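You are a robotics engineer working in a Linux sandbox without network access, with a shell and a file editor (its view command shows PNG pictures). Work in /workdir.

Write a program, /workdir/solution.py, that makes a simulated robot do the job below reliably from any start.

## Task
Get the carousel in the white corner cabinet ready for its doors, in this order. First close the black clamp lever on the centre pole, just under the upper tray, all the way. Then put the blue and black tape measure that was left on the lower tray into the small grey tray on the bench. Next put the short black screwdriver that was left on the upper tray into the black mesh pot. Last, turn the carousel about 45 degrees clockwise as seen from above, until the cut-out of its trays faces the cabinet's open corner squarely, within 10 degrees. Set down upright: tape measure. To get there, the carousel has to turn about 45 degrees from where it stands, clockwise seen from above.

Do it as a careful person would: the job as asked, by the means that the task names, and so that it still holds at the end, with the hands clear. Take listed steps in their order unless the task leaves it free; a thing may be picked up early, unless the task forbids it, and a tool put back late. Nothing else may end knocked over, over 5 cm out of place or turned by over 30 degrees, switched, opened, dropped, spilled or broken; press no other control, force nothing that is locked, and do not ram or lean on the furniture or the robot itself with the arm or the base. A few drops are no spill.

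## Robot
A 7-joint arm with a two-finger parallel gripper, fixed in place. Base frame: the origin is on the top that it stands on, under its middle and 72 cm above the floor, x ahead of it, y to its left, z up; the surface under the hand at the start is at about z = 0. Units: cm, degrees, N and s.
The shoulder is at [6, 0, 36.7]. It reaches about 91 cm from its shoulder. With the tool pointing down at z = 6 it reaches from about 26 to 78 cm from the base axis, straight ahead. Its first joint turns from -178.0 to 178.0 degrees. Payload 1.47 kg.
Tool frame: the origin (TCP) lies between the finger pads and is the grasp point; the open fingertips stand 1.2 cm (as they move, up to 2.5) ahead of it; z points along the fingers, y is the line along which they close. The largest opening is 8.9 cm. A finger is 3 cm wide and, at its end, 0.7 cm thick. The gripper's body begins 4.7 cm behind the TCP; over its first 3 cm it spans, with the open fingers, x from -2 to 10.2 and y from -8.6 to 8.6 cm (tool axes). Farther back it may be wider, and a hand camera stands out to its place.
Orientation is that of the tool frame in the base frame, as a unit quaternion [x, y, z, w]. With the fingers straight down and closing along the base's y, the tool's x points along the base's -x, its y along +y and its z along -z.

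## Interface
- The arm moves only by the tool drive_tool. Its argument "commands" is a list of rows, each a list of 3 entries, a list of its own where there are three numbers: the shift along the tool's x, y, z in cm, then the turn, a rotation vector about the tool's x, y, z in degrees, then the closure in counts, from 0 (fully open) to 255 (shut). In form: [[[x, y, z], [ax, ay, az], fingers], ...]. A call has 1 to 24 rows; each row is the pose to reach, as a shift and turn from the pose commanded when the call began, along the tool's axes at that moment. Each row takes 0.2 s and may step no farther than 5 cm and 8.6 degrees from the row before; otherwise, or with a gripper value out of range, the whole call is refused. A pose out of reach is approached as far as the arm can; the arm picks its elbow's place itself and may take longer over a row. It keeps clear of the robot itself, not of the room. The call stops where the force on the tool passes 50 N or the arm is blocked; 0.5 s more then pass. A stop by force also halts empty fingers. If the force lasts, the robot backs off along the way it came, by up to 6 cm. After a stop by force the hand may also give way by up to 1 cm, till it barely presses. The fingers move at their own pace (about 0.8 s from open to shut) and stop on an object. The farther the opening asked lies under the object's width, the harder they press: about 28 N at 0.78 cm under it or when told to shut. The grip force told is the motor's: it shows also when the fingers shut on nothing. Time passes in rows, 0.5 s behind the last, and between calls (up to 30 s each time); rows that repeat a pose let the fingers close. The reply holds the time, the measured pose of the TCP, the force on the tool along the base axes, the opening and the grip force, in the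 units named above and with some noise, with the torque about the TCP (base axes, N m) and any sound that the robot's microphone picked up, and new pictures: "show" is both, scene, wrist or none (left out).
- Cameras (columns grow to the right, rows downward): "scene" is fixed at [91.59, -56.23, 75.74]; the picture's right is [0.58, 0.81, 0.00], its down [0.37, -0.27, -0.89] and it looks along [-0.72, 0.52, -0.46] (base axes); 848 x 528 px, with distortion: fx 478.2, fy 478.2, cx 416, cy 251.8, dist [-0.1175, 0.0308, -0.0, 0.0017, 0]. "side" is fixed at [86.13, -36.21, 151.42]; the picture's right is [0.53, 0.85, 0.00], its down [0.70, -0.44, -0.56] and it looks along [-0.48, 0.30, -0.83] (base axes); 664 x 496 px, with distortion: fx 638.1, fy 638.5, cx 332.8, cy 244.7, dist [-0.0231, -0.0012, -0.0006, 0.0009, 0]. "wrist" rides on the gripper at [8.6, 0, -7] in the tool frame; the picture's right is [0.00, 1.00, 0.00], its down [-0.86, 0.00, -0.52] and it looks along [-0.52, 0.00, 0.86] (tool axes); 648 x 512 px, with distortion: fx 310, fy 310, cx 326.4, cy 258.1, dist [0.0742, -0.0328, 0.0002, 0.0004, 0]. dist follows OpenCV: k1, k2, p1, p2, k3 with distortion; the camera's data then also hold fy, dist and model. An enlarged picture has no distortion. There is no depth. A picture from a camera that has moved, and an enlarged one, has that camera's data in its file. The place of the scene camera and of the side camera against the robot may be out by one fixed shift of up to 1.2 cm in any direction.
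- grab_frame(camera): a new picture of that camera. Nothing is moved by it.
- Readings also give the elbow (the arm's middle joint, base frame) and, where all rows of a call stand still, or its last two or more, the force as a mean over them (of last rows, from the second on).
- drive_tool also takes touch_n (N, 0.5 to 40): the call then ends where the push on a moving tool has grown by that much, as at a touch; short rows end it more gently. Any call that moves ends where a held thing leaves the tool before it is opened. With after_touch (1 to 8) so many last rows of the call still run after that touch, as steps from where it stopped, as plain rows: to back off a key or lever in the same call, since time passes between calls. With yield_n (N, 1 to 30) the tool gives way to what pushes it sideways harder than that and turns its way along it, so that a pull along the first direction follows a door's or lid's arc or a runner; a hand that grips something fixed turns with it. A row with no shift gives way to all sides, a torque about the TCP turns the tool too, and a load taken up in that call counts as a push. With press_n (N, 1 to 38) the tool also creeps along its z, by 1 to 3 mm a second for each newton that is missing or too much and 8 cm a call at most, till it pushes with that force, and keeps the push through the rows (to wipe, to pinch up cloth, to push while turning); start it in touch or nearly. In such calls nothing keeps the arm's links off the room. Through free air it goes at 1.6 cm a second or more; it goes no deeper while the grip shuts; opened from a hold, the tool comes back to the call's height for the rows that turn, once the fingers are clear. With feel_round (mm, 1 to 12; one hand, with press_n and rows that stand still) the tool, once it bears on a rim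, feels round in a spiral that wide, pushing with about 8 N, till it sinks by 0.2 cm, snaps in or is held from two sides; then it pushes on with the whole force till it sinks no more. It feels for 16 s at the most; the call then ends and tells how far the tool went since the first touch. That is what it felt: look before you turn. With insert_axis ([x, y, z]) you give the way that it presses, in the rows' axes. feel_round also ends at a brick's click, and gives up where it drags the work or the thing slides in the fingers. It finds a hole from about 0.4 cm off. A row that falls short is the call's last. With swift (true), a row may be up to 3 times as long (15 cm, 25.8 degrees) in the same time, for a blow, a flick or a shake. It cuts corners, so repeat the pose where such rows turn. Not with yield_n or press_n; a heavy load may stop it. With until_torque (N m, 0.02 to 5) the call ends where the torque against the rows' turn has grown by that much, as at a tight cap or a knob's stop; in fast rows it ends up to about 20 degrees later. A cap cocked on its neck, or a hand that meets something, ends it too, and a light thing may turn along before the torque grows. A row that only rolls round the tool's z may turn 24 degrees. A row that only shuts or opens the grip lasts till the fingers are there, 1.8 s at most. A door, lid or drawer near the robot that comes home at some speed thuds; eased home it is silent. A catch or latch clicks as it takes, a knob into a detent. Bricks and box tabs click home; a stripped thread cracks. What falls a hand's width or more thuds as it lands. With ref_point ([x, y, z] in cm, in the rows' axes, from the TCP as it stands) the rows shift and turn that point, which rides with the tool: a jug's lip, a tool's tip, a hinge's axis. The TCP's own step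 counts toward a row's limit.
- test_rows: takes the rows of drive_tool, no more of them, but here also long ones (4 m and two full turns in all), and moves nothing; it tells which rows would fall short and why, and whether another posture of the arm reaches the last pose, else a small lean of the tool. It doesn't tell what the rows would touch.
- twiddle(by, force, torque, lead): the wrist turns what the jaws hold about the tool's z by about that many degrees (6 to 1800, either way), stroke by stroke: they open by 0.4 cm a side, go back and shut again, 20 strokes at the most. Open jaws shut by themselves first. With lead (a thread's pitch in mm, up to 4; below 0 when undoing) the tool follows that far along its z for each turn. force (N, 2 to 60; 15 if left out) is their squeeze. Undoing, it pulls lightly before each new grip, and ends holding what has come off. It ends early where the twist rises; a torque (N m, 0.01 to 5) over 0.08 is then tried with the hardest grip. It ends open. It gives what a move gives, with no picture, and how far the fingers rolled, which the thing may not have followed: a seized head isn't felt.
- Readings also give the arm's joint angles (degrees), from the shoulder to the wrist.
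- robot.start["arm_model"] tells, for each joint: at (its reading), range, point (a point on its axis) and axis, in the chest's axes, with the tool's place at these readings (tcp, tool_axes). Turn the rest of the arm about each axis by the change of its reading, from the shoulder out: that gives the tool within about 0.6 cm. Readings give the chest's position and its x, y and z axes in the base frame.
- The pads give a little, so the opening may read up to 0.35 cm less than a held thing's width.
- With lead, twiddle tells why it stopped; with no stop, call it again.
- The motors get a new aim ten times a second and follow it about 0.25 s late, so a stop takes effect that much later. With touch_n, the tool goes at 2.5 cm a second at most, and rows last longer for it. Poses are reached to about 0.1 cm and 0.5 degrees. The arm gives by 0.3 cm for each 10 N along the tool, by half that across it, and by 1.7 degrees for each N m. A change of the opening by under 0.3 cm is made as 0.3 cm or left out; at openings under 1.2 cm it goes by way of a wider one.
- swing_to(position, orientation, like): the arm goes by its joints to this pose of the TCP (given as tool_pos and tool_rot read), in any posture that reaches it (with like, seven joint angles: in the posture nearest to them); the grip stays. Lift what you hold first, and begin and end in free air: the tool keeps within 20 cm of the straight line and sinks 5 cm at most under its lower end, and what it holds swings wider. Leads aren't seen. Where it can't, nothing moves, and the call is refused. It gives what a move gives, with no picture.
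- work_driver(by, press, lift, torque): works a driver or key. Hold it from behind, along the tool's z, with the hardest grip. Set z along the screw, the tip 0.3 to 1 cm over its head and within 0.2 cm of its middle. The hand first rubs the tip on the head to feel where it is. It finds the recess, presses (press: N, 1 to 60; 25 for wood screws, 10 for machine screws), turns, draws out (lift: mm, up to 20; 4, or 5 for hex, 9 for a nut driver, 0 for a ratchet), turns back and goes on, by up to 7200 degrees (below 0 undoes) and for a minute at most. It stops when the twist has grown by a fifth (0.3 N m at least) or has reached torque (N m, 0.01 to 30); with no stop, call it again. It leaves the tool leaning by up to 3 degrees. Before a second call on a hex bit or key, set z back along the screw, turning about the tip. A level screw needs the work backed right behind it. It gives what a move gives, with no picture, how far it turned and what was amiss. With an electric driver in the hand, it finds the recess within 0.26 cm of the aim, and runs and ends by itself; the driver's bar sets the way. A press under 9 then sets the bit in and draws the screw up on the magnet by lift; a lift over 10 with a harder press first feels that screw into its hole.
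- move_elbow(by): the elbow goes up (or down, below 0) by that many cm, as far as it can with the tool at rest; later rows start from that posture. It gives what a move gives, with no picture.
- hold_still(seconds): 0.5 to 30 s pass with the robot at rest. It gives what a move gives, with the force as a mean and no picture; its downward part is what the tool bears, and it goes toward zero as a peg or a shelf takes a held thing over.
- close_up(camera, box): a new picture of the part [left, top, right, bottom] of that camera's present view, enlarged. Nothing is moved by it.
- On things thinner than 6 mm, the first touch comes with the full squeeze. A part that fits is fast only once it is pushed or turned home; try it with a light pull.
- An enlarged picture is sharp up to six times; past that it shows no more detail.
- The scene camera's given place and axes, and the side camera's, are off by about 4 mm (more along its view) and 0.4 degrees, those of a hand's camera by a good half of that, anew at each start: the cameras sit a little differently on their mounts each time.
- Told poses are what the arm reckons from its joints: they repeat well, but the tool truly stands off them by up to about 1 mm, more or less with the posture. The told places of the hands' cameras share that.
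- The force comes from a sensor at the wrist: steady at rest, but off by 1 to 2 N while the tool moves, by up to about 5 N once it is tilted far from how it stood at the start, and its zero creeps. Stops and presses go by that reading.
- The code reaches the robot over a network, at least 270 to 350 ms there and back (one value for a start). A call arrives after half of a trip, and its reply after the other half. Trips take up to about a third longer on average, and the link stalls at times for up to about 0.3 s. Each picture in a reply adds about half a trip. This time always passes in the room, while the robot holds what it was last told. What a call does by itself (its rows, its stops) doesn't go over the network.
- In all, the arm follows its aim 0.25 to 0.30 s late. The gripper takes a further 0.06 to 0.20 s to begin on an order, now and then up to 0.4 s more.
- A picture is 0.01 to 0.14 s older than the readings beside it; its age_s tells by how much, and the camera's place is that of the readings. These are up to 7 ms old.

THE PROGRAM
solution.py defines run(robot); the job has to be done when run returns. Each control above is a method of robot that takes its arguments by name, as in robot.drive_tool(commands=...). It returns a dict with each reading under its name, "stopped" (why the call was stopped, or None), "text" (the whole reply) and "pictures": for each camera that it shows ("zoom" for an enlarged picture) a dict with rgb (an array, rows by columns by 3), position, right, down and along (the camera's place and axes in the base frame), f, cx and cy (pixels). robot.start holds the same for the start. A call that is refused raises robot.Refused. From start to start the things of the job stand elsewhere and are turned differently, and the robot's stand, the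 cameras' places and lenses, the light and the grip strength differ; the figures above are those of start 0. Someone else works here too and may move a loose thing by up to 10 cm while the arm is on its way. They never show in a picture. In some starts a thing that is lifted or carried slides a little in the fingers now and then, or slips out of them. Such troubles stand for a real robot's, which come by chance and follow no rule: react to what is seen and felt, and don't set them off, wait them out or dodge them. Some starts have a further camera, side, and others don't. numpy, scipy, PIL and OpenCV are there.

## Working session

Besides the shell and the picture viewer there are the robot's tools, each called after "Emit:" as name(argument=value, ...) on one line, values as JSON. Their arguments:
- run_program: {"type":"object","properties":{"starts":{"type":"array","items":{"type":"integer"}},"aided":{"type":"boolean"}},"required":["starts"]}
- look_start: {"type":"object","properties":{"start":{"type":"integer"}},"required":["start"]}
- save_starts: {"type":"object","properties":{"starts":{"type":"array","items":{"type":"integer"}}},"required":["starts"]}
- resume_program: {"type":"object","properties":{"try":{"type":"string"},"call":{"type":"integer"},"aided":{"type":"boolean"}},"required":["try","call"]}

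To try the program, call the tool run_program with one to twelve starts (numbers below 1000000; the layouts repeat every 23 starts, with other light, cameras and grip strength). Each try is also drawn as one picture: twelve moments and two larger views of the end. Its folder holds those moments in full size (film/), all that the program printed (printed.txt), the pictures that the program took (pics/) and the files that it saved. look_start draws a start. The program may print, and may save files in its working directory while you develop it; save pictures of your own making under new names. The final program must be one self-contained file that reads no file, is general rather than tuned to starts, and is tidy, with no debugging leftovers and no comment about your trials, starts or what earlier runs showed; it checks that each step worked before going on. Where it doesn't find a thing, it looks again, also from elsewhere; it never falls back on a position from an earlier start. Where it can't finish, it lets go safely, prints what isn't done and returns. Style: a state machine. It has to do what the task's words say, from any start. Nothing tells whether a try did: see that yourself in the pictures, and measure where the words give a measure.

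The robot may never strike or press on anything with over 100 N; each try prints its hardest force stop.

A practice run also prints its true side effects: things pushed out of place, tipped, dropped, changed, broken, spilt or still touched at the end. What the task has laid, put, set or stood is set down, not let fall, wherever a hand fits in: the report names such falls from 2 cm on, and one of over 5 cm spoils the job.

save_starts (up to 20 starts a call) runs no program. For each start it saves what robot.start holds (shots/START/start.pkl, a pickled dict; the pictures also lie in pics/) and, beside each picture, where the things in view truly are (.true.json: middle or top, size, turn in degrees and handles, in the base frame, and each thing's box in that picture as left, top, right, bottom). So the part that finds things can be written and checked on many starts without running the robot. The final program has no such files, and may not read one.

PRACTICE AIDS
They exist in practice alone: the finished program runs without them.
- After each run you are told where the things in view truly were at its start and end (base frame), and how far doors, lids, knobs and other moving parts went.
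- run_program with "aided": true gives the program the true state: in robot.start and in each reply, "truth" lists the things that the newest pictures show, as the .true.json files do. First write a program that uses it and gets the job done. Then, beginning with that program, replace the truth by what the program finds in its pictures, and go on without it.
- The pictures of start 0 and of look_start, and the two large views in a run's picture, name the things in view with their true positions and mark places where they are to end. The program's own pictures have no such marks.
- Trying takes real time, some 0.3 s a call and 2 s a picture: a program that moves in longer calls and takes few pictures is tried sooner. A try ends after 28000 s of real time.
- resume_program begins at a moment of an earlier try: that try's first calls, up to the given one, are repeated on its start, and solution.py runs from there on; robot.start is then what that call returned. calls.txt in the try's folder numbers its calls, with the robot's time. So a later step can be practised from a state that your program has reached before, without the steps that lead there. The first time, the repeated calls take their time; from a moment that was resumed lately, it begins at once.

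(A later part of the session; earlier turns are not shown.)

View /workdir/runs/043_start169/film.png

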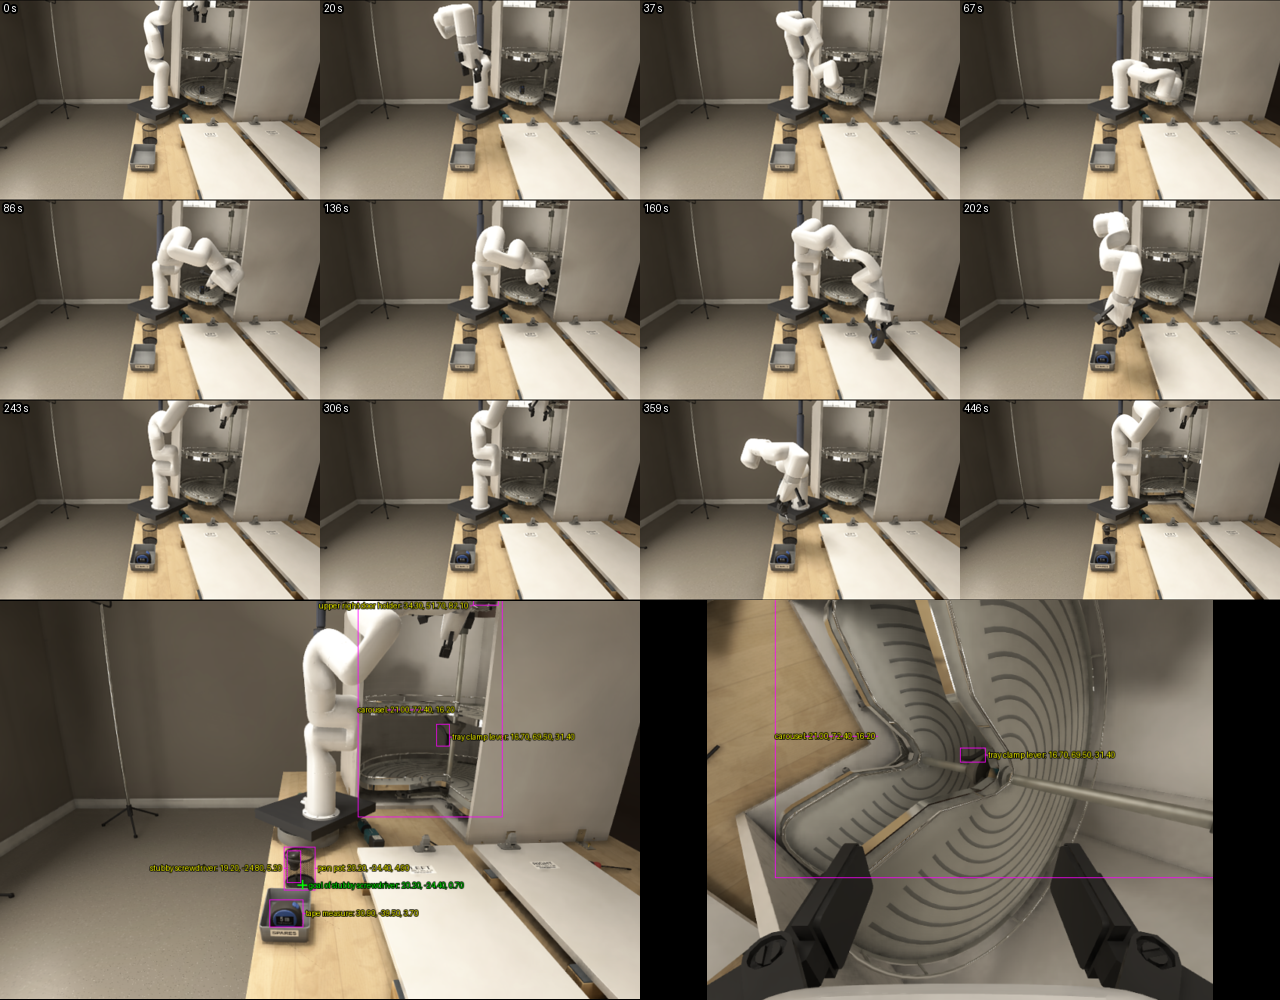

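Emit:
run_program(starts=[171,172,173,174,175,176,177,178,179,180,181,182])

```text
start 171: the program ran to its end; ended at 398 s after 211 calls; force stops 0; side effects: none; picture: runs/044_start171/film.png
truly, at the start (base frame, cm): tray clamp lever middle [21.3, 55.9, 30.8], turned to 70.0 degrees (shut 0.0, open 70.0); tape measure middle [23.1, 40.6, 12.7], turned 14.0 degrees; grey fittings tray top [33.1, -28.1, 0.3], turned -40.0 degrees; stubby screwdriver middle [30.1, 46.2, 42.6], turned -24.0 degrees; pen pot middle [14.8, -23.2, 4.9], turned 19.0 degrees; carousel middle [25.9, 64.3, 16.2], turned to 45.0 degrees (shut 0.0, open 360.0)
truly, at the end (base frame, cm): tray clamp lever middle [23.8, 62.5, 31.4], turned to 0.0 degrees (shut 0.0, open 70.0); tape measure middle [32.8, -27.7, 3.7], turned 50.0 degrees; grey fittings tray top [33.1, -28.1, 0.3], turned -40.0 degrees; stubby screwdriver middle [13.6, -22.7, 5.2], turned -20.0 degrees; pen pot middle [14.8, -23.2, 4.9], turned 19.0 degrees; carousel middle [28.1, 65.3, 16.2], turned to 0.1 degrees (shut 0.0, open 360.0); upper left door holder middle [15.3, 44.6, 82.1], turned to 0.2 degrees (shut 0.0, open 19.0)
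truly, parts that move: tray clamp lever turns from 0 (shut) to 70 (open) degrees: 70 at the start, 0 to 70 on the way, 0 at the end; carousel turns from 0 (shut) to 360 (open) degrees: 45 at the start, 0.1 to 45.1 on the way, 0.1 at the end; upper left door holder turns from 0 (shut) to 19 (open) degrees: 18 at the start, 0.2 to 18 on the way, 0.2 at the end; upper carousel tray slides from 0 (shut) to 120 (open) mm: -70 at the start, -70 to -70 on the way, -70 at the end; screwdriver reverse button slides from 0 (shut) to 3 (open) mm: -0 at the start, -0 to -0 on the way, -0 at the end; screwdriver forward button slides from 0 (shut) to 3 (open) mm: -0 at the start, -0 to -0 on the way, -0 at the end; screwdriver bit holder turns from 0 (shut) to 360 (open) degrees: 0 at the start, 0 to 0 on the way, 0 at the end; lower left door holder turns from 0 (shut) to 19 (open) degrees: 18 at the start, 0.2 to 18 on the way, 0.2 at the end
lever: survey
lever: find_things
lever: check_lever
lever: close_lever
lever: check_lever
tape: pick
tape: check_lifted
tape: place
  setback: the tape has slid between the fingers
tape: place
tape: check_placed
driver: pick
driver: check_lifted
driver: place
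driver: pick
driver: check_lifted
driver: place
driver: check_placed
turn: check_turn
turn: turn_carousel
turn: check_turn
The job is done.

start 172: the program ran to its end; ended at 411 s after 212 calls; force stops 0; side effects: none; picture: runs/044_start172/film.png
truly, at the start (base frame, cm): tray clamp lever middle [17.7, 59.4, 30.8], turned to 70.0 degrees (shut 0.0, open 70.0); tape measure middle [17.3, 33.2, 12.7], turned 45.0 degrees; grey fittings tray top [40.8, -35.9, 0.3], turned 50.0 degrees; stubby screwdriver middle [14.5, 38.5, 42.6], turned 16.0 degrees; pen pot middle [17.9, -24.0, 4.9], turned -93.0 degrees; carousel middle [22.4, 67.8, 16.2], turned to 45.0 degrees (shut 0.0, open 360.0)
truly, at the end (base frame, cm): tray clamp lever middle [20.3, 66.0, 31.4], turned to 0.0 degrees (shut 0.0, open 70.0); tape measure middle [42.8, -37.3, 3.7], turned -130.0 degrees; grey fittings tray top [40.8, -35.9, 0.3], turned 50.0 degrees; stubby screwdriver middle [17.2, -24.0, 5.2], turned 8.0 degrees; pen pot middle [17.8, -24.0, 4.9], turned -93.0 degrees; carousel middle [24.5, 68.9, 16.2], turned to 0.1 degrees (shut 0.0, open 360.0); upper right door holder middle [37.9, 48.2, 82.1], turned to 0.2 degrees (shut 0.0, open 19.0); upper left door holder middle [11.7, 48.1, 82.1], turned to 0.2 degrees (shut 0.0, open 19.0)
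truly, parts that move: tray clamp lever turns from 0 (shut) to 70 (open) degrees: 70 at the start, 0 to 70 on the way, 0 at the end; carousel turns from 0 (shut) to 360 (open) degrees: 45 at the start, 0.1 to 45 on the way, 0.1 at the end; upper left door holder turns from 0 (shut) to 19 (open) degrees: 18 at the start, 0.2 to 18 on the way, 0.2 at the end; upper carousel tray slides from 0 (shut) to 120 (open) mm: -70 at the start, -70 to -70 on the way, -70 at the end; screwdriver reverse button slides from 0 (shut) to 3 (open) mm: -0 at the start, -0 to -0 on the way, -0 at the end; screwdriver bit holder turns from 0 (shut) to 360 (open) degrees: 0 at the start, 0 to 0 on the way, 0 at the end; lower left door holder turns from 0 (shut) to 19 (open) degrees: 18 at the start, 0.2 to 18 on the way, 0.2 at the end; screwdriver forward button slides from 0 (shut) to 3 (open) mm: -0 at the start, -0 to -0 on the way, -0 at the end
lever: survey
lever: find_things
lever: check_lever
lever: close_lever
lever: check_lever
tape: pick
tape: check_lifted
tape: place
tape: check_placed
driver: pick
driver: check_lifted
driver: place
driver: pick
driver: check_lifted
driver: place
driver: check_placed
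turn: check_turn
turn: turn_carousel
turn: check_turn
The job is done.

start 173: the program ran to its end; ended at 356 s after 181 calls; force stops 0; side effects: none; picture: runs/044_start173/film.png
truly, at the start (base frame, cm): tray clamp lever middle [14.2, 63.0, 30.8], turned to 70.0 degrees (shut 0.0, open 70.0); tape measure middle [14.1, 56.3, 12.7], turned 178.0 degrees; grey fittings tray top [28.9, -38.2, 0.3], turned 69.0 degrees; stubby screwdriver middle [6.3, 42.9, 42.6], turned 167.0 degrees; pen pot middle [14.6, -21.1, 4.9], turned -68.0 degrees; carousel middle [18.8, 71.3, 16.2], turned to 45.0 degrees (shut 0.0, open 360.0); upper left door holder middle [24.1, 48.3, 82.1], turned to 18.0 degrees (shut 0.0, open 19.0)
truly, at the end (base frame, cm): tray clamp lever middle [16.7, 69.5, 31.4], turned to 0.0 degrees (shut 0.0, open 70.0); tape measure middle [28.8, -37.2, 3.7], turned 99.0 degrees; grey fittings tray top [28.9, -38.2, 0.3], turned 69.0 degrees; stubby screwdriver middle [14.8, -20.1, 5.2], turned -102.0 degrees; pen pot middle [14.6, -21.1, 4.9], turned -68.0 degrees; carousel middle [21.0, 72.4, 16.2], turned to 0.1 degrees (shut 0.0, open 360.0); upper right door holder middle [34.3, 51.7, 82.1], turned to 0.2 degrees (shut 0.0, open 19.0); upper left door holder middle [8.2, 51.7, 82.1], turned to 0.2 degrees (shut 0.0, open 19.0)
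truly, parts that move: tray clamp lever turns from 0 (shut) to 70 (open) degrees: 70 at the start, 0 to 70 on the way, 0 at the end; carousel turns from 0 (shut) to 360 (open) degrees: 45 at the start, 0.1 to 45 on the way, 0.1 at the end; upper left door holder turns from 0 (shut) to 19 (open) degrees: 18 at the start, 0.2 to 18 on the way, 0.2 at the end; upper carousel tray slides from 0 (shut) to 120 (open) mm: -70 at the start, -70 to -70 on the way, -70 at the end; screwdriver reverse button slides from 0 (shut) to 3 (open) mm: -0 at the start, -0 to -0 on the way, -0 at the end; lower left door holder turns from 0 (shut) to 19 (open) degrees: 18 at the start, 0.2 to 18 on the way, 0.2 at the end; screwdriver forward button slides from 0 (shut) to 3 (open) mm: -0 at the start, -0 to -0 on the way, -0 at the end; screwdriver bit holder turns from 0 (shut) to 360 (open) degrees: 0 at the start, 0 to 0 on the way, 0 at the end
lever: survey
lever: find_things
lever: check_lever
lever: close_lever
lever: check_lever
tape: pick
tape: check_lifted
tape: place
tape: check_placed
driver: pick
driver: check_lifted
driver: place
driver: check_placed
turn: check_turn
turn: turn_carousel
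turn: check_turn
The job is done.

start 174: the program ran to its end; ended at 387 s after 206 calls; force stops 0; side effects: none; picture: runs/044_start174/film.png
truly, at the start (base frame, cm): tray clamp lever middle [10.6, 66.5, 30.8], turned to 70.0 degrees (shut 0.0, open 70.0); tape measure middle [10.7, 41.8, 12.7], turned -12.0 degrees; grey fittings tray top [26.0, -32.9, 0.3], turned 98.0 degrees; stubby screwdriver middle [7.6, 47.7, 42.6], turned 141.0 degrees; pen pot middle [10.5, -20.1, 4.9], turned 115.0 degrees; carousel middle [15.3, 74.9, 16.2], turned to 45.0 degrees (shut 0.0, open 360.0); upper left door holder middle [20.6, 51.8, 82.1], turned to 18.0 degrees (shut 0.0, open 19.0)
truly, at the end (base frame, cm): tray clamp lever middle [13.2, 73.1, 31.4], turned to 0.0 degrees (shut 0.0, open 70.0); tape measure middle [25.5, -32.7, 3.7], turned -6.0 degrees; grey fittings tray top [26.0, -32.9, 0.3], turned 98.0 degrees; stubby screwdriver middle [9.8, -19.2, 5.2], turned -56.0 degrees; pen pot middle [10.5, -20.1, 4.9], turned 115.0 degrees; carousel middle [17.4, 75.9, 16.2], turned to 0.1 degrees (shut 0.0, open 360.0); upper right door holder middle [30.8, 55.3, 82.1], turned to 0.2 degrees (shut 0.0, open 19.0); upper left door holder middle [4.6, 55.2, 82.1], turned to 0.2 degrees (shut 0.0, open 19.0)
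truly, parts that move: tray clamp lever turns from 0 (shut) to 70 (open) degrees: 70 at the start, 0 to 70 on the way, 0 at the end; carousel turns from 0 (shut) to 360 (open) degrees: 45 at the start, 0.1 to 45.2 on the way, 0.1 at the end; upper left door holder turns from 0 (shut) to 19 (open) degrees: 18 at the start, 0.2 to 18 on the way, 0.2 at the end; upper carousel tray slides from 0 (shut) to 120 (open) mm: -70 at the start, -70 to -70 on the way, -70 at the end; lower left door holder turns from 0 (shut) to 19 (open) degrees: 18 at the start, 0.2 to 18 on the way, 0.2 at the end; lower right door holder turns from 0 (shut) to 19 (open) degrees: 18 at the start, 18 to 18 on the way, 18 at the end; screwdriver forward button slides from 0 (shut) to 3 (open) mm: -0 at the start, -0 to -0 on the way, -0 at the end; screwdriver reverse button slides from 0 (shut) to 3 (open) mm: -0 at the start, -0 to -0 on the way, -0 at the end
lever: survey
lever: find_things
lever: check_lever
lever: close_lever
lever: check_lever
tape: pick
tape: check_lifted
tape: put_back
tape: pick
tape: check_lifted
tape: place
tape: check_placed
driver: pick
driver: check_lifted
driver: place
driver: check_placed
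turn: check_turn
turn: turn_carousel
turn: check_turn
The job is done.

start 175: the program ran to its end; ended at 428 s after 219 calls; force stops 0; side effects: none; picture: runs/044_start175/film.png
truly, at the start (base frame, cm): tray clamp lever middle [54.6, 39.5, 30.8], turned to 70.0 degrees (shut 0.0, open 70.0); tape measure middle [40.8, 25.3, 12.7], turned 117.0 degrees; grey fittings tray top [4.3, -44.1, 0.3], turned 27.0 degrees; stubby screwdriver middle [43.0, 33.0, 42.6], turned -170.0 degrees; pen pot middle [4.7, -22.3, 4.9], turned -160.0 degrees; carousel middle [63.8, 42.1, 16.2], turned to 45.0 degrees (shut 0.0, open 360.0); upper left door holder middle [51.2, 22.0, 82.1], turned to 18.0 degrees (shut 0.0, open 19.0)
truly, at the end (base frame, cm): tray clamp lever middle [61.0, 42.3, 31.4], turned to 0.0 degrees (shut 0.0, open 70.0); tape measure middle [5.9, -46.2, 3.7], turned 28.0 degrees; grey fittings tray top [4.3, -44.1, 0.3], turned 27.0 degrees; stubby screwdriver middle [5.1, -22.2, 4.3], turned 7.0 degrees; pen pot middle [4.5, -22.4, 4.9], turned -160.0 degrees; carousel middle [66.0, 41.3, 16.2], turned to 0.1 degrees (shut 0.0, open 360.0); upper right door holder middle [60.8, 17.3, 82.1], turned to 0.1 degrees (shut 0.0, open 19.0)
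truly, parts that move: tray clamp lever turns from 0 (shut) to 70 (open) degrees: 70 at the start, 0 to 70 on the way, 0 at the end; carousel turns from 0 (shut) to 360 (open) degrees: 45 at the start, 0.1 to 45 on the way, 0.1 at the end; upper left door holder turns from 0 (shut) to 19 (open) degrees: 18 at the start, 0.1 to 18 on the way, 0.1 at the end; upper carousel tray slides from 0 (shut) to 120 (open) mm: -70 at the start, -70 to -70 on the way, -70 at the end; screwdriver reverse button slides from 0 (shut) to 3 (open) mm: -0 at the start, -0 to -0 on the way, -0 at the end; screwdriver forward button slides from 0 (shut) to 3 (open) mm: -0 at the start, -0 to -0 on the way, -0 at the end; lower left door holder turns from 0 (shut) to 19 (open) degrees: 18 at the start, 0.1 to 18 on the way, 0.1 at the end; lower right door holder turns from 0 (shut) to 19 (open) degrees: 18 at the start, 18 to 18 on the way, 18 at the end
lever: survey
lever: find_things
lever: check_lever
lever: close_lever
lever: check_lever
tape: pick
tape: check_lifted
tape: place
tape: check_placed
driver: pick
driver: check_lifted
driver: place
driver: pick
driver: check_lifted
driver: place
driver: check_placed
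turn: check_turn
turn: turn_carousel
turn: check_turn
The job is done.

start 176: the program ran to its end; ended at 313 s after 177 calls; force stops 0; side effects: none; picture: runs/044_start176/film.png
truly, at the start (base frame, cm): tray clamp lever middle [14.2, 63.0, 30.8], turned to 70.0 degrees (shut 0.0, open 70.0); tape measure middle [23.6, 39.9, 12.7], turned 72.0 degrees; grey fittings tray top [33.4, -38.9, 0.3], turned -83.0 degrees; stubby screwdriver middle [20.0, 34.4, 42.6], turned -153.0 degrees; pen pot middle [16.9, -19.9, 4.9], turned 60.0 degrees; carousel middle [18.8, 71.3, 16.2], turned to 45.0 degrees (shut 0.0, open 360.0); upper left door holder middle [24.1, 48.3, 82.1], turned to 18.0 degrees (shut 0.0, open 19.0)
truly, at the end (base frame, cm): tray clamp lever middle [16.7, 69.5, 31.4], turned to 0.0 degrees (shut 0.0, open 70.0); tape measure middle [33.3, -38.9, 3.7], turned -83.0 degrees; grey fittings tray top [33.4, -38.9, 0.3], turned -83.0 degrees; stubby screwdriver middle [17.3, -19.6, 4.3], turned 32.0 degrees; pen pot middle [16.8, -19.9, 4.9], turned 60.0 degrees; carousel middle [21.0, 72.4, 16.2], turned to -0.0 degrees (shut 0.0, open 360.0); upper right door holder middle [34.3, 51.7, 82.1], turned to 0.0 degrees (shut 0.0, open 19.0); upper left door holder middle [8.1, 51.7, 82.1], turned to 0.0 degrees (shut 0.0, open 19.0)
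truly, parts that move: tray clamp lever turns from 0 (shut) to 70 (open) degrees: 70 at the start, 0 to 70 on the way, 0 at the end; carousel turns from 0 (shut) to 360 (open) degrees: 45 at the start, -0 to 45 on the way, -0 at the end; upper left door holder turns from 0 (shut) to 19 (open) degrees: 18 at the start, 0 to 18 on the way, 0 at the end; upper right door holder turns from 0 (shut) to 19 (open) degrees: 18 at the start, 0 to 18 on the way, 0 at the end; upper carousel tray slides from 0 (shut) to 120 (open) mm: -70 at the start, -70 to -70 on the way, -70 at the end; screwdriver reverse button slides from 0 (shut) to 3 (open) mm: -0 at the start, -0 to -0 on the way, -0 at the end; screwdriver forward button slides from 0 (shut) to 3 (open) mm: -0 at the start, -0 to -0 on the way, -0 at the end; lower left door holder turns from 0 (shut) to 19 (open) degrees: 18 at the start, 0 to 18 on the way, 0 at the end
lever: survey
lever: find_things
lever: check_lever
lever: close_lever
lever: check_lever
tape: pick
tape: check_lifted
tape: place
tape: check_placed
driver: pick
driver: check_lifted
driver: place
driver: check_placed
turn: check_turn
turn: turn_carousel
turn: check_turn
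The job is done.

start 177: the program ran to its end; ended at 319 s after 165 calls; force stops 0; side effects: none; picture: runs/044_start177/film.png
truly, at the start (base frame, cm): tray clamp lever middle [21.3, 55.9, 30.8], turned to 70.0 degrees (shut 0.0, open 70.0); tape measure middle [16.1, 45.2, 12.7], turned 116.0 degrees; grey fittings tray top [41.1, -32.6, 0.3], turned -129.0 degrees; stubby screwdriver middle [16.0, 35.4, 42.6], turned 155.0 degrees; pen pot middle [22.2, -15.1, 4.9], turned -83.0 degrees; carousel middle [25.9, 64.3, 16.2], turned to 45.0 degrees (shut 0.0, open 360.0); upper left door holder middle [31.2, 41.2, 82.1], turned to 18.0 degrees (shut 0.0, open 19.0)
truly, at the end (base frame, cm): tray clamp lever middle [23.8, 62.5, 31.4], turned to 0.0 degrees (shut 0.0, open 70.0); tape measure middle [41.1, -32.5, 3.7], turned 81.0 degrees; grey fittings tray top [41.1, -32.6, 0.3], turned -129.0 degrees; stubby screwdriver middle [21.1, -14.5, 5.2], turned -34.0 degrees; pen pot middle [22.2, -15.1, 4.9], turned -83.0 degrees; carousel middle [28.1, 65.3, 16.2], turned to -0.0 degrees (shut 0.0, open 360.0); upper left door holder middle [15.2, 44.6, 82.1], turned to 0.0 degrees (shut 0.0, open 19.0)
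truly, parts that move: tray clamp lever turns from 0 (shut) to 70 (open) degrees: 70 at the start, 0 to 70 on the way, 0 at the end; carousel turns from 0 (shut) to 360 (open) degrees: 45 at the start, 0 to 45 on the way, -0 at the end; upper left door holder turns from 0 (shut) to 19 (open) degrees: 18 at the start, 0 to 18 on the way, 0 at the end; upper carousel tray slides from 0 (shut) to 120 (open) mm: -70 at the start, -70 to -70 on the way, -70 at the end; screwdriver reverse button slides from 0 (shut) to 3 (open) mm: -0 at the start, -0 to -0 on the way, -0 at the end; screwdriver forward button slides from 0 (shut) to 3 (open) mm: -0 at the start, -0 to -0 on the way, -0 at the end; screwdriver bit holder turns from 0 (shut) to 360 (open) degrees: 0 at the start, 0 to 0 on the way, 0 at the end; lower left door holder turns from 0 (shut) to 19 (open) degrees: 18 at the start, 0 to 18 on the way, 0 at the end
lever: survey
lever: find_things
lever: check_lever
lever: close_lever
lever: check_lever
tape: pick
tape: check_lifted
tape: place
tape: check_placed
driver: pick
driver: check_lifted
driver: place
driver: check_placed
turn: check_turn
turn: turn_carousel
turn: check_turn
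The job is done.

start 178: the program ran to its end; ended at 409 s after 223 calls; force stops 0; side effects: none; picture: runs/044_start178/film.png
truly, at the start (base frame, cm): tray clamp lever middle [21.2, 55.9, 30.8], turned to 70.0 degrees (shut 0.0, open 70.0); tape measure middle [18.3, 42.6, 12.7], turned 90.0 degrees; grey fittings tray top [40.8, -38.2, 0.3], turned -93.0 degrees; stubby screwdriver middle [32.1, 40.2, 42.6], turned -35.0 degrees; pen pot middle [18.7, -30.3, 4.9], turned 86.0 degrees; carousel middle [25.9, 64.3, 16.2], turned to 45.0 degrees (shut 0.0, open 360.0); upper left door holder middle [31.2, 41.2, 82.1], turned to 18.0 degrees (shut 0.0, open 19.0)
truly, at the end (base frame, cm): tray clamp lever middle [23.8, 62.5, 31.4], turned to 0.0 degrees (shut 0.0, open 70.0); tape measure middle [38.3, -37.9, 3.7], turned -92.0 degrees; grey fittings tray top [40.8, -38.2, 0.3], turned -93.0 degrees; stubby screwdriver middle [19.0, -31.3, 5.0], turned 100.0 degrees; pen pot middle [18.7, -30.3, 4.9], turned 86.0 degrees; carousel middle [28.0, 65.3, 16.2], turned to -0.0 degrees (shut 0.0, open 360.0); upper right door holder middle [41.3, 44.6, 82.1], turned to 0.0 degrees (shut 0.0, open 19.0); upper left door holder middle [15.2, 44.6, 82.1], turned to 0.0 degrees (shut 0.0, open 19.0)
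truly, parts that move: tray clamp lever turns from 0 (shut) to 70 (open) degrees: 70 at the start, -0 to 70 on the way, 0 at the end; carousel turns from 0 (shut) to 360 (open) degrees: 45 at the start, 0 to 45.2 on the way, -0 at the end; upper left door holder turns from 0 (shut) to 19 (open) degrees: 18 at the start, 0 to 18 on the way, 0 at the end; upper right door holder turns from 0 (shut) to 19 (open) degrees: 18 at the start, 0 to 18 on the way, 0 at the end; upper carousel tray slides from 0 (shut) to 120 (open) mm: -70 at the start, -70 to -70 on the way, -70 at the end; screwdriver reverse button slides from 0 (shut) to 3 (open) mm: -0 at the start, -0 to -0 on the way, -0 at the end; screwdriver forward button slides from 0 (shut) to 3 (open) mm: -0 at the start, -0 to -0 on the way, -0 at the end; screwdriver bit holder turns from 0 (shut) to 360 (open) degrees: 0 at the start, 0 to 0 on the way, 0 at the end
lever: survey
lever: find_things
lever: check_lever
lever: close_lever
lever: check_lever
tape: pick
tape: check_lifted
tape: place
tape: check_placed
driver: pick
driver: check_lifted
driver: place
driver: pick
driver: check_lifted
driver: place
driver: check_placed
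turn: check_turn
turn: turn_carousel
turn: check_turn
The job is done.

start 179: the program ran to its end; ended at 335 s after 172 calls; force stops 0; side effects: none; picture: runs/044_start179/film.png
truly, at the start (base frame, cm): tray clamp lever middle [54.6, 34.5, 30.8], turned to 70.0 degrees (shut 0.0, open 70.0); tape measure middle [41.7, 16.1, 12.7], turned 3.0 degrees; grey fittings tray top [0.3, -45.6, 0.3], turned 66.0 degrees; stubby screwdriver middle [35.0, 23.8, 42.6], turned 125.0 degrees; pen pot middle [2.6, -31.1, 4.9], turned 5.0 degrees; carousel middle [63.8, 37.1, 16.2], turned to 45.0 degrees (shut 0.0, open 360.0); upper left door holder middle [51.2, 17.1, 82.1], turned to 18.0 degrees (shut 0.0, open 19.0)
truly, at the end (base frame, cm): tray clamp lever middle [61.0, 37.3, 31.4], turned to 0.0 degrees (shut 0.0, open 70.0); tape measure middle [1.0, -44.1, 3.7], turned -38.0 degrees; grey fittings tray top [0.3, -45.6, 0.3], turned 66.0 degrees; stubby screwdriver middle [3.0, -31.5, 4.3], turned -60.0 degrees; pen pot middle [2.6, -31.0, 4.9], turned 5.0 degrees; carousel middle [66.0, 36.3, 16.2], turned to 0.1 degrees (shut 0.0, open 360.0); upper left door holder middle [42.3, 30.7, 82.1], turned to 0.2 degrees (shut 0.0, open 19.0)
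truly, parts that move: tray clamp lever turns from 0 (shut) to 70 (open) degrees: 70 at the start, 0 to 70 on the way, 0 at the end; carousel turns from 0 (shut) to 360 (open) degrees: 45 at the start, 0.1 to 45 on the way, 0.1 at the end; upper left door holder turns from 0 (shut) to 19 (open) degrees: 18 at the start, 0.2 to 18 on the way, 0.2 at the end; upper carousel tray slides from 0 (shut) to 120 (open) mm: -70 at the start, -70 to -70 on the way, -70 at the end; screwdriver reverse button slides from 0 (shut) to 3 (open) mm: -0 at the start, -0 to -0 on the way, -0 at the end; screwdriver forward button slides from 0 (shut) to 3 (open) mm: -0 at the start, -0 to -0 on the way, -0 at the end; lower left door holder turns from 0 (shut) to 19 (open) degrees: 18 at the start, 0.2 to 18 on the way, 0.2 at the end; lower right door holder turns from 0 (shut) to 19 (open) degrees: 18 at the start, 18 to 18 on the way, 18 at the end
lever: survey
lever: find_things
lever: check_lever
lever: close_lever
lever: check_lever
tape: pick
tape: check_lifted
tape: place
tape: check_placed
driver: pick
driver: check_lifted
driver: place
driver: check_placed
turn: check_turn
turn: turn_carousel
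turn: check_turn
The job is done.

start 180: the program ran to its end; ended at 324 s after 180 calls; force stops 0; side effects: none; picture: runs/044_start180/film.png
truly, at the start (base frame, cm): tray clamp lever middle [14.2, 63.0, 30.8], turned to 70.0 degrees (shut 0.0, open 70.0); tape measure middle [20.4, 38.0, 12.7], turned -66.0 degrees; grey fittings tray top [26.0, -34.2, 0.3], turned -46.0 degrees; stubby screwdriver middle [20.0, 51.1, 42.6], turned 125.0 degrees; pen pot middle [19.8, -15.7, 4.9], turned 112.0 degrees; carousel middle [18.9, 71.3, 16.2], turned to 45.0 degrees (shut 0.0, open 360.0); upper left door holder middle [24.2, 48.3, 82.1], turned to 18.0 degrees (shut 0.0, open 19.0)
truly, at the end (base frame, cm): tray clamp lever middle [16.7, 69.5, 31.4], turned to 0.0 degrees (shut 0.0, open 70.0); tape measure middle [26.3, -34.1, 3.7], turned -151.0 degrees; stubby screwdriver middle [19.1, -15.7, 5.1], turned 0.0 degrees; pen pot middle [19.7, -15.7, 4.9], turned 112.0 degrees; carousel middle [21.0, 72.4, 16.2], turned to 0.1 degrees (shut 0.0, open 360.0); upper right door holder middle [34.3, 51.7, 82.1], turned to 0.2 degrees (shut 0.0, open 19.0); upper left door holder middle [8.2, 51.7, 82.1], turned to 0.2 degrees (shut 0.0, open 19.0)
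truly, parts that move: tray clamp lever turns from 0 (shut) to 70 (open) degrees: 70 at the start, 0 to 70 on the way, 0 at the end; carousel turns from 0 (shut) to 360 (open) degrees: 45 at the start, 0.1 to 45 on the way, 0.1 at the end; upper left door holder turns from 0 (shut) to 19 (open) degrees: 18 at the start, 0.2 to 18 on the way, 0.2 at the end; upper carousel tray slides from 0 (shut) to 120 (open) mm: -70 at the start, -70 to -70 on the way, -70 at the end; screwdriver reverse button slides from 0 (shut) to 3 (open) mm: -0 at the start, -0 to -0 on the way, -0 at the end; lower left door holder turns from 0 (shut) to 19 (open) degrees: 18 at the start, 0.2 to 18 on the way, 0.2 at the end; screwdriver forward button slides from 0 (shut) to 3 (open) mm: -0 at the start, -0 to -0 on the way, -0 at the end; screwdriver bit holder turns from 0 (shut) to 360 (open) degrees: 0 at the start, 0 to 0 on the way, 0 at the end
lever: survey
lever: find_things
lever: check_lever
lever: close_lever
lever: check_lever
tape: pick
tape: check_lifted
tape: place
tape: check_placed
driver: pick
driver: check_lifted
driver: place
driver: check_placed
turn: check_turn
turn: turn_carousel
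turn: check_turn
The job is done.

start 181: the program ran to its end; ended at 397 s after 215 calls; force stops 0; side effects: none; picture: runs/044_start181/film.png
truly, at the start (base frame, cm): tray clamp lever middle [14.2, 63.0, 30.8], turned to 70.0 degrees (shut 0.0, open 70.0); tape measure middle [17.2, 57.4, 12.7], turned 150.0 degrees; grey fittings tray top [32.4, -31.5, 0.3], turned -179.0 degrees; stubby screwdriver middle [7.0, 56.4, 42.6], turned 118.0 degrees; pen pot middle [10.6, -20.8, 4.9], turned 125.0 degrees; carousel middle [18.8, 71.3, 16.2], turned to 45.0 degrees (shut 0.0, open 360.0); upper left door holder middle [24.1, 48.3, 82.1], turned to 18.0 degrees (shut 0.0, open 19.0)
truly, at the end (base frame, cm): tray clamp lever middle [16.7, 69.5, 31.4], turned to 0.0 degrees (shut 0.0, open 70.0); tape measure middle [32.0, -29.0, 3.7], turned 153.0 degrees; grey fittings tray top [32.4, -31.5, 0.3], turned -179.0 degrees; stubby screwdriver middle [10.3, -20.3, 5.1], turned -48.0 degrees; pen pot middle [10.6, -20.7, 4.9], turned 125.0 degrees; carousel middle [21.0, 72.4, 16.2], turned to 0.1 degrees (shut 0.0, open 360.0); upper right door holder middle [34.3, 51.7, 82.1], turned to 0.2 degrees (shut 0.0, open 19.0); upper left door holder middle [8.2, 51.7, 82.1], turned to 0.2 degrees (shut 0.0, open 19.0)
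truly, parts that move: tray clamp lever turns from 0 (shut) to 70 (open) degrees: 70 at the start, 0 to 70 on the way, 0 at the end; carousel turns from 0 (shut) to 360 (open) degrees: 45 at the start, 0.1 to 45 on the way, 0.1 at the end; upper left door holder turns from 0 (shut) to 19 (open) degrees: 18 at the start, 0.2 to 18 on the way, 0.2 at the end; upper carousel tray slides from 0 (shut) to 120 (open) mm: -70 at the start, -70 to -70 on the way, -70 at the end; screwdriver reverse button slides from 0 (shut) to 3 (open) mm: -0 at the start, -0 to -0 on the way, -0 at the end; lower left door holder turns from 0 (shut) to 19 (open) degrees: 18 at the start, 0.2 to 18 on the way, 0.2 at the end; screwdriver forward button slides from 0 (shut) to 3 (open) mm: -0 at the start, -0 to -0 on the way, -0 at the end; screwdriver bit holder turns from 0 (shut) to 360 (open) degrees: 0 at the start, 0 to 0 on the way, 0 at the end
lever: survey
lever: find_things
lever: check_lever
lever: close_lever
lever: check_lever
tape: pick
tape: check_lifted
tape: place
tape: check_placed
driver: pick
  setback: the fingers did not close on the driver as expected
driver: pick
driver: check_lifted
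driver: place
driver: check_placed
turn: check_turn
turn: turn_carousel
turn: check_turn
The job is done.

start 182: the program ran to its end; ended at 312 s after 167 calls; force stops 0; side effects: none; picture: runs/044_start182/film.png
truly, at the start (base frame, cm): tray clamp lever middle [21.2, 55.9, 30.8], turned to 70.0 degrees (shut 0.0, open 70.0); tape measure middle [17.9, 42.0, 12.7], turned -61.0 degrees; grey fittings tray top [36.2, -31.9, 0.3], turned -101.0 degrees; stubby screwdriver middle [22.0, 45.4, 42.6], turned 132.0 degrees; pen pot middle [17.4, -16.5, 4.9], turned -169.0 degrees; carousel middle [25.9, 64.3, 16.2], turned to 45.0 degrees (shut 0.0, open 360.0); upper left door holder middle [31.2, 41.2, 82.1], turned to 18.0 degrees (shut 0.0, open 19.0)
truly, at the end (base frame, cm): tray clamp lever middle [23.8, 62.5, 31.4], turned to 0.0 degrees (shut 0.0, open 70.0); tape measure middle [38.8, -32.4, 3.7], turned -132.0 degrees; grey fittings tray top [36.2, -31.9, 0.3], turned -101.0 degrees; stubby screwdriver middle [17.2, -16.5, 3.8], turned -136.0 degrees; pen pot middle [17.4, -16.5, 4.9], turned -169.0 degrees; carousel middle [28.0, 65.3, 16.2], turned to 0.1 degrees (shut 0.0, open 360.0); upper right door holder middle [41.4, 44.7, 82.1], turned to 0.2 degrees (shut 0.0, open 19.0); upper left door holder middle [15.2, 44.6, 82.1], turned to 0.2 degrees (shut 0.0, open 19.0)
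truly, parts that move: tray clamp lever turns from 0 (shut) to 70 (open) degrees: 70 at the start, 0 to 70 on the way, 0 at the end; carousel turns from 0 (shut) to 360 (open) degrees: 45 at the start, 0.1 to 45 on the way, 0.1 at the end; upper left door holder turns from 0 (shut) to 19 (open) degrees: 18 at the start, 0.2 to 18 on the way, 0.2 at the end; upper carousel tray slides from 0 (shut) to 120 (open) mm: -70 at the start, -70 to -70 on the way, -70 at the end; screwdriver reverse button slides from 0 (shut) to 3 (open) mm: -0 at the start, -0 to -0 on the way, -0 at the end; screwdriver forward button slides from 0 (shut) to 3 (open) mm: -0 at the start, -0 to -0 on the way, -0 at the end; screwdriver bit holder turns from 0 (shut) to 360 (open) degrees: 0 at the start, 0 to 0 on the way, 0 at the end; lower left door holder turns from 0 (shut) to 19 (open) degrees: 18 at the start, 0.2 to 18 on the way, 0.2 at the end
lever: survey
lever: find_things
lever: check_lever
lever: close_lever
lever: check_lever
tape: pick
tape: check_lifted
tape: place
tape: check_placed
driver: pick
driver: check_lifted
driver: place
driver: check_placed
turn: check_turn
turn: turn_carousel
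turn: check_turn
The job is done.
```

```bash
cd /workdir && cat src/[a-h]*.py | cmp - solution.py && python3 -c "import ast;ast.parse(open('solution.py').read());print('ok')" && wc -l solution.py && grep -nE "open\(|truth|pickle|imwrite" solution.py | head
```

```text
ok
2007 solution.py
```

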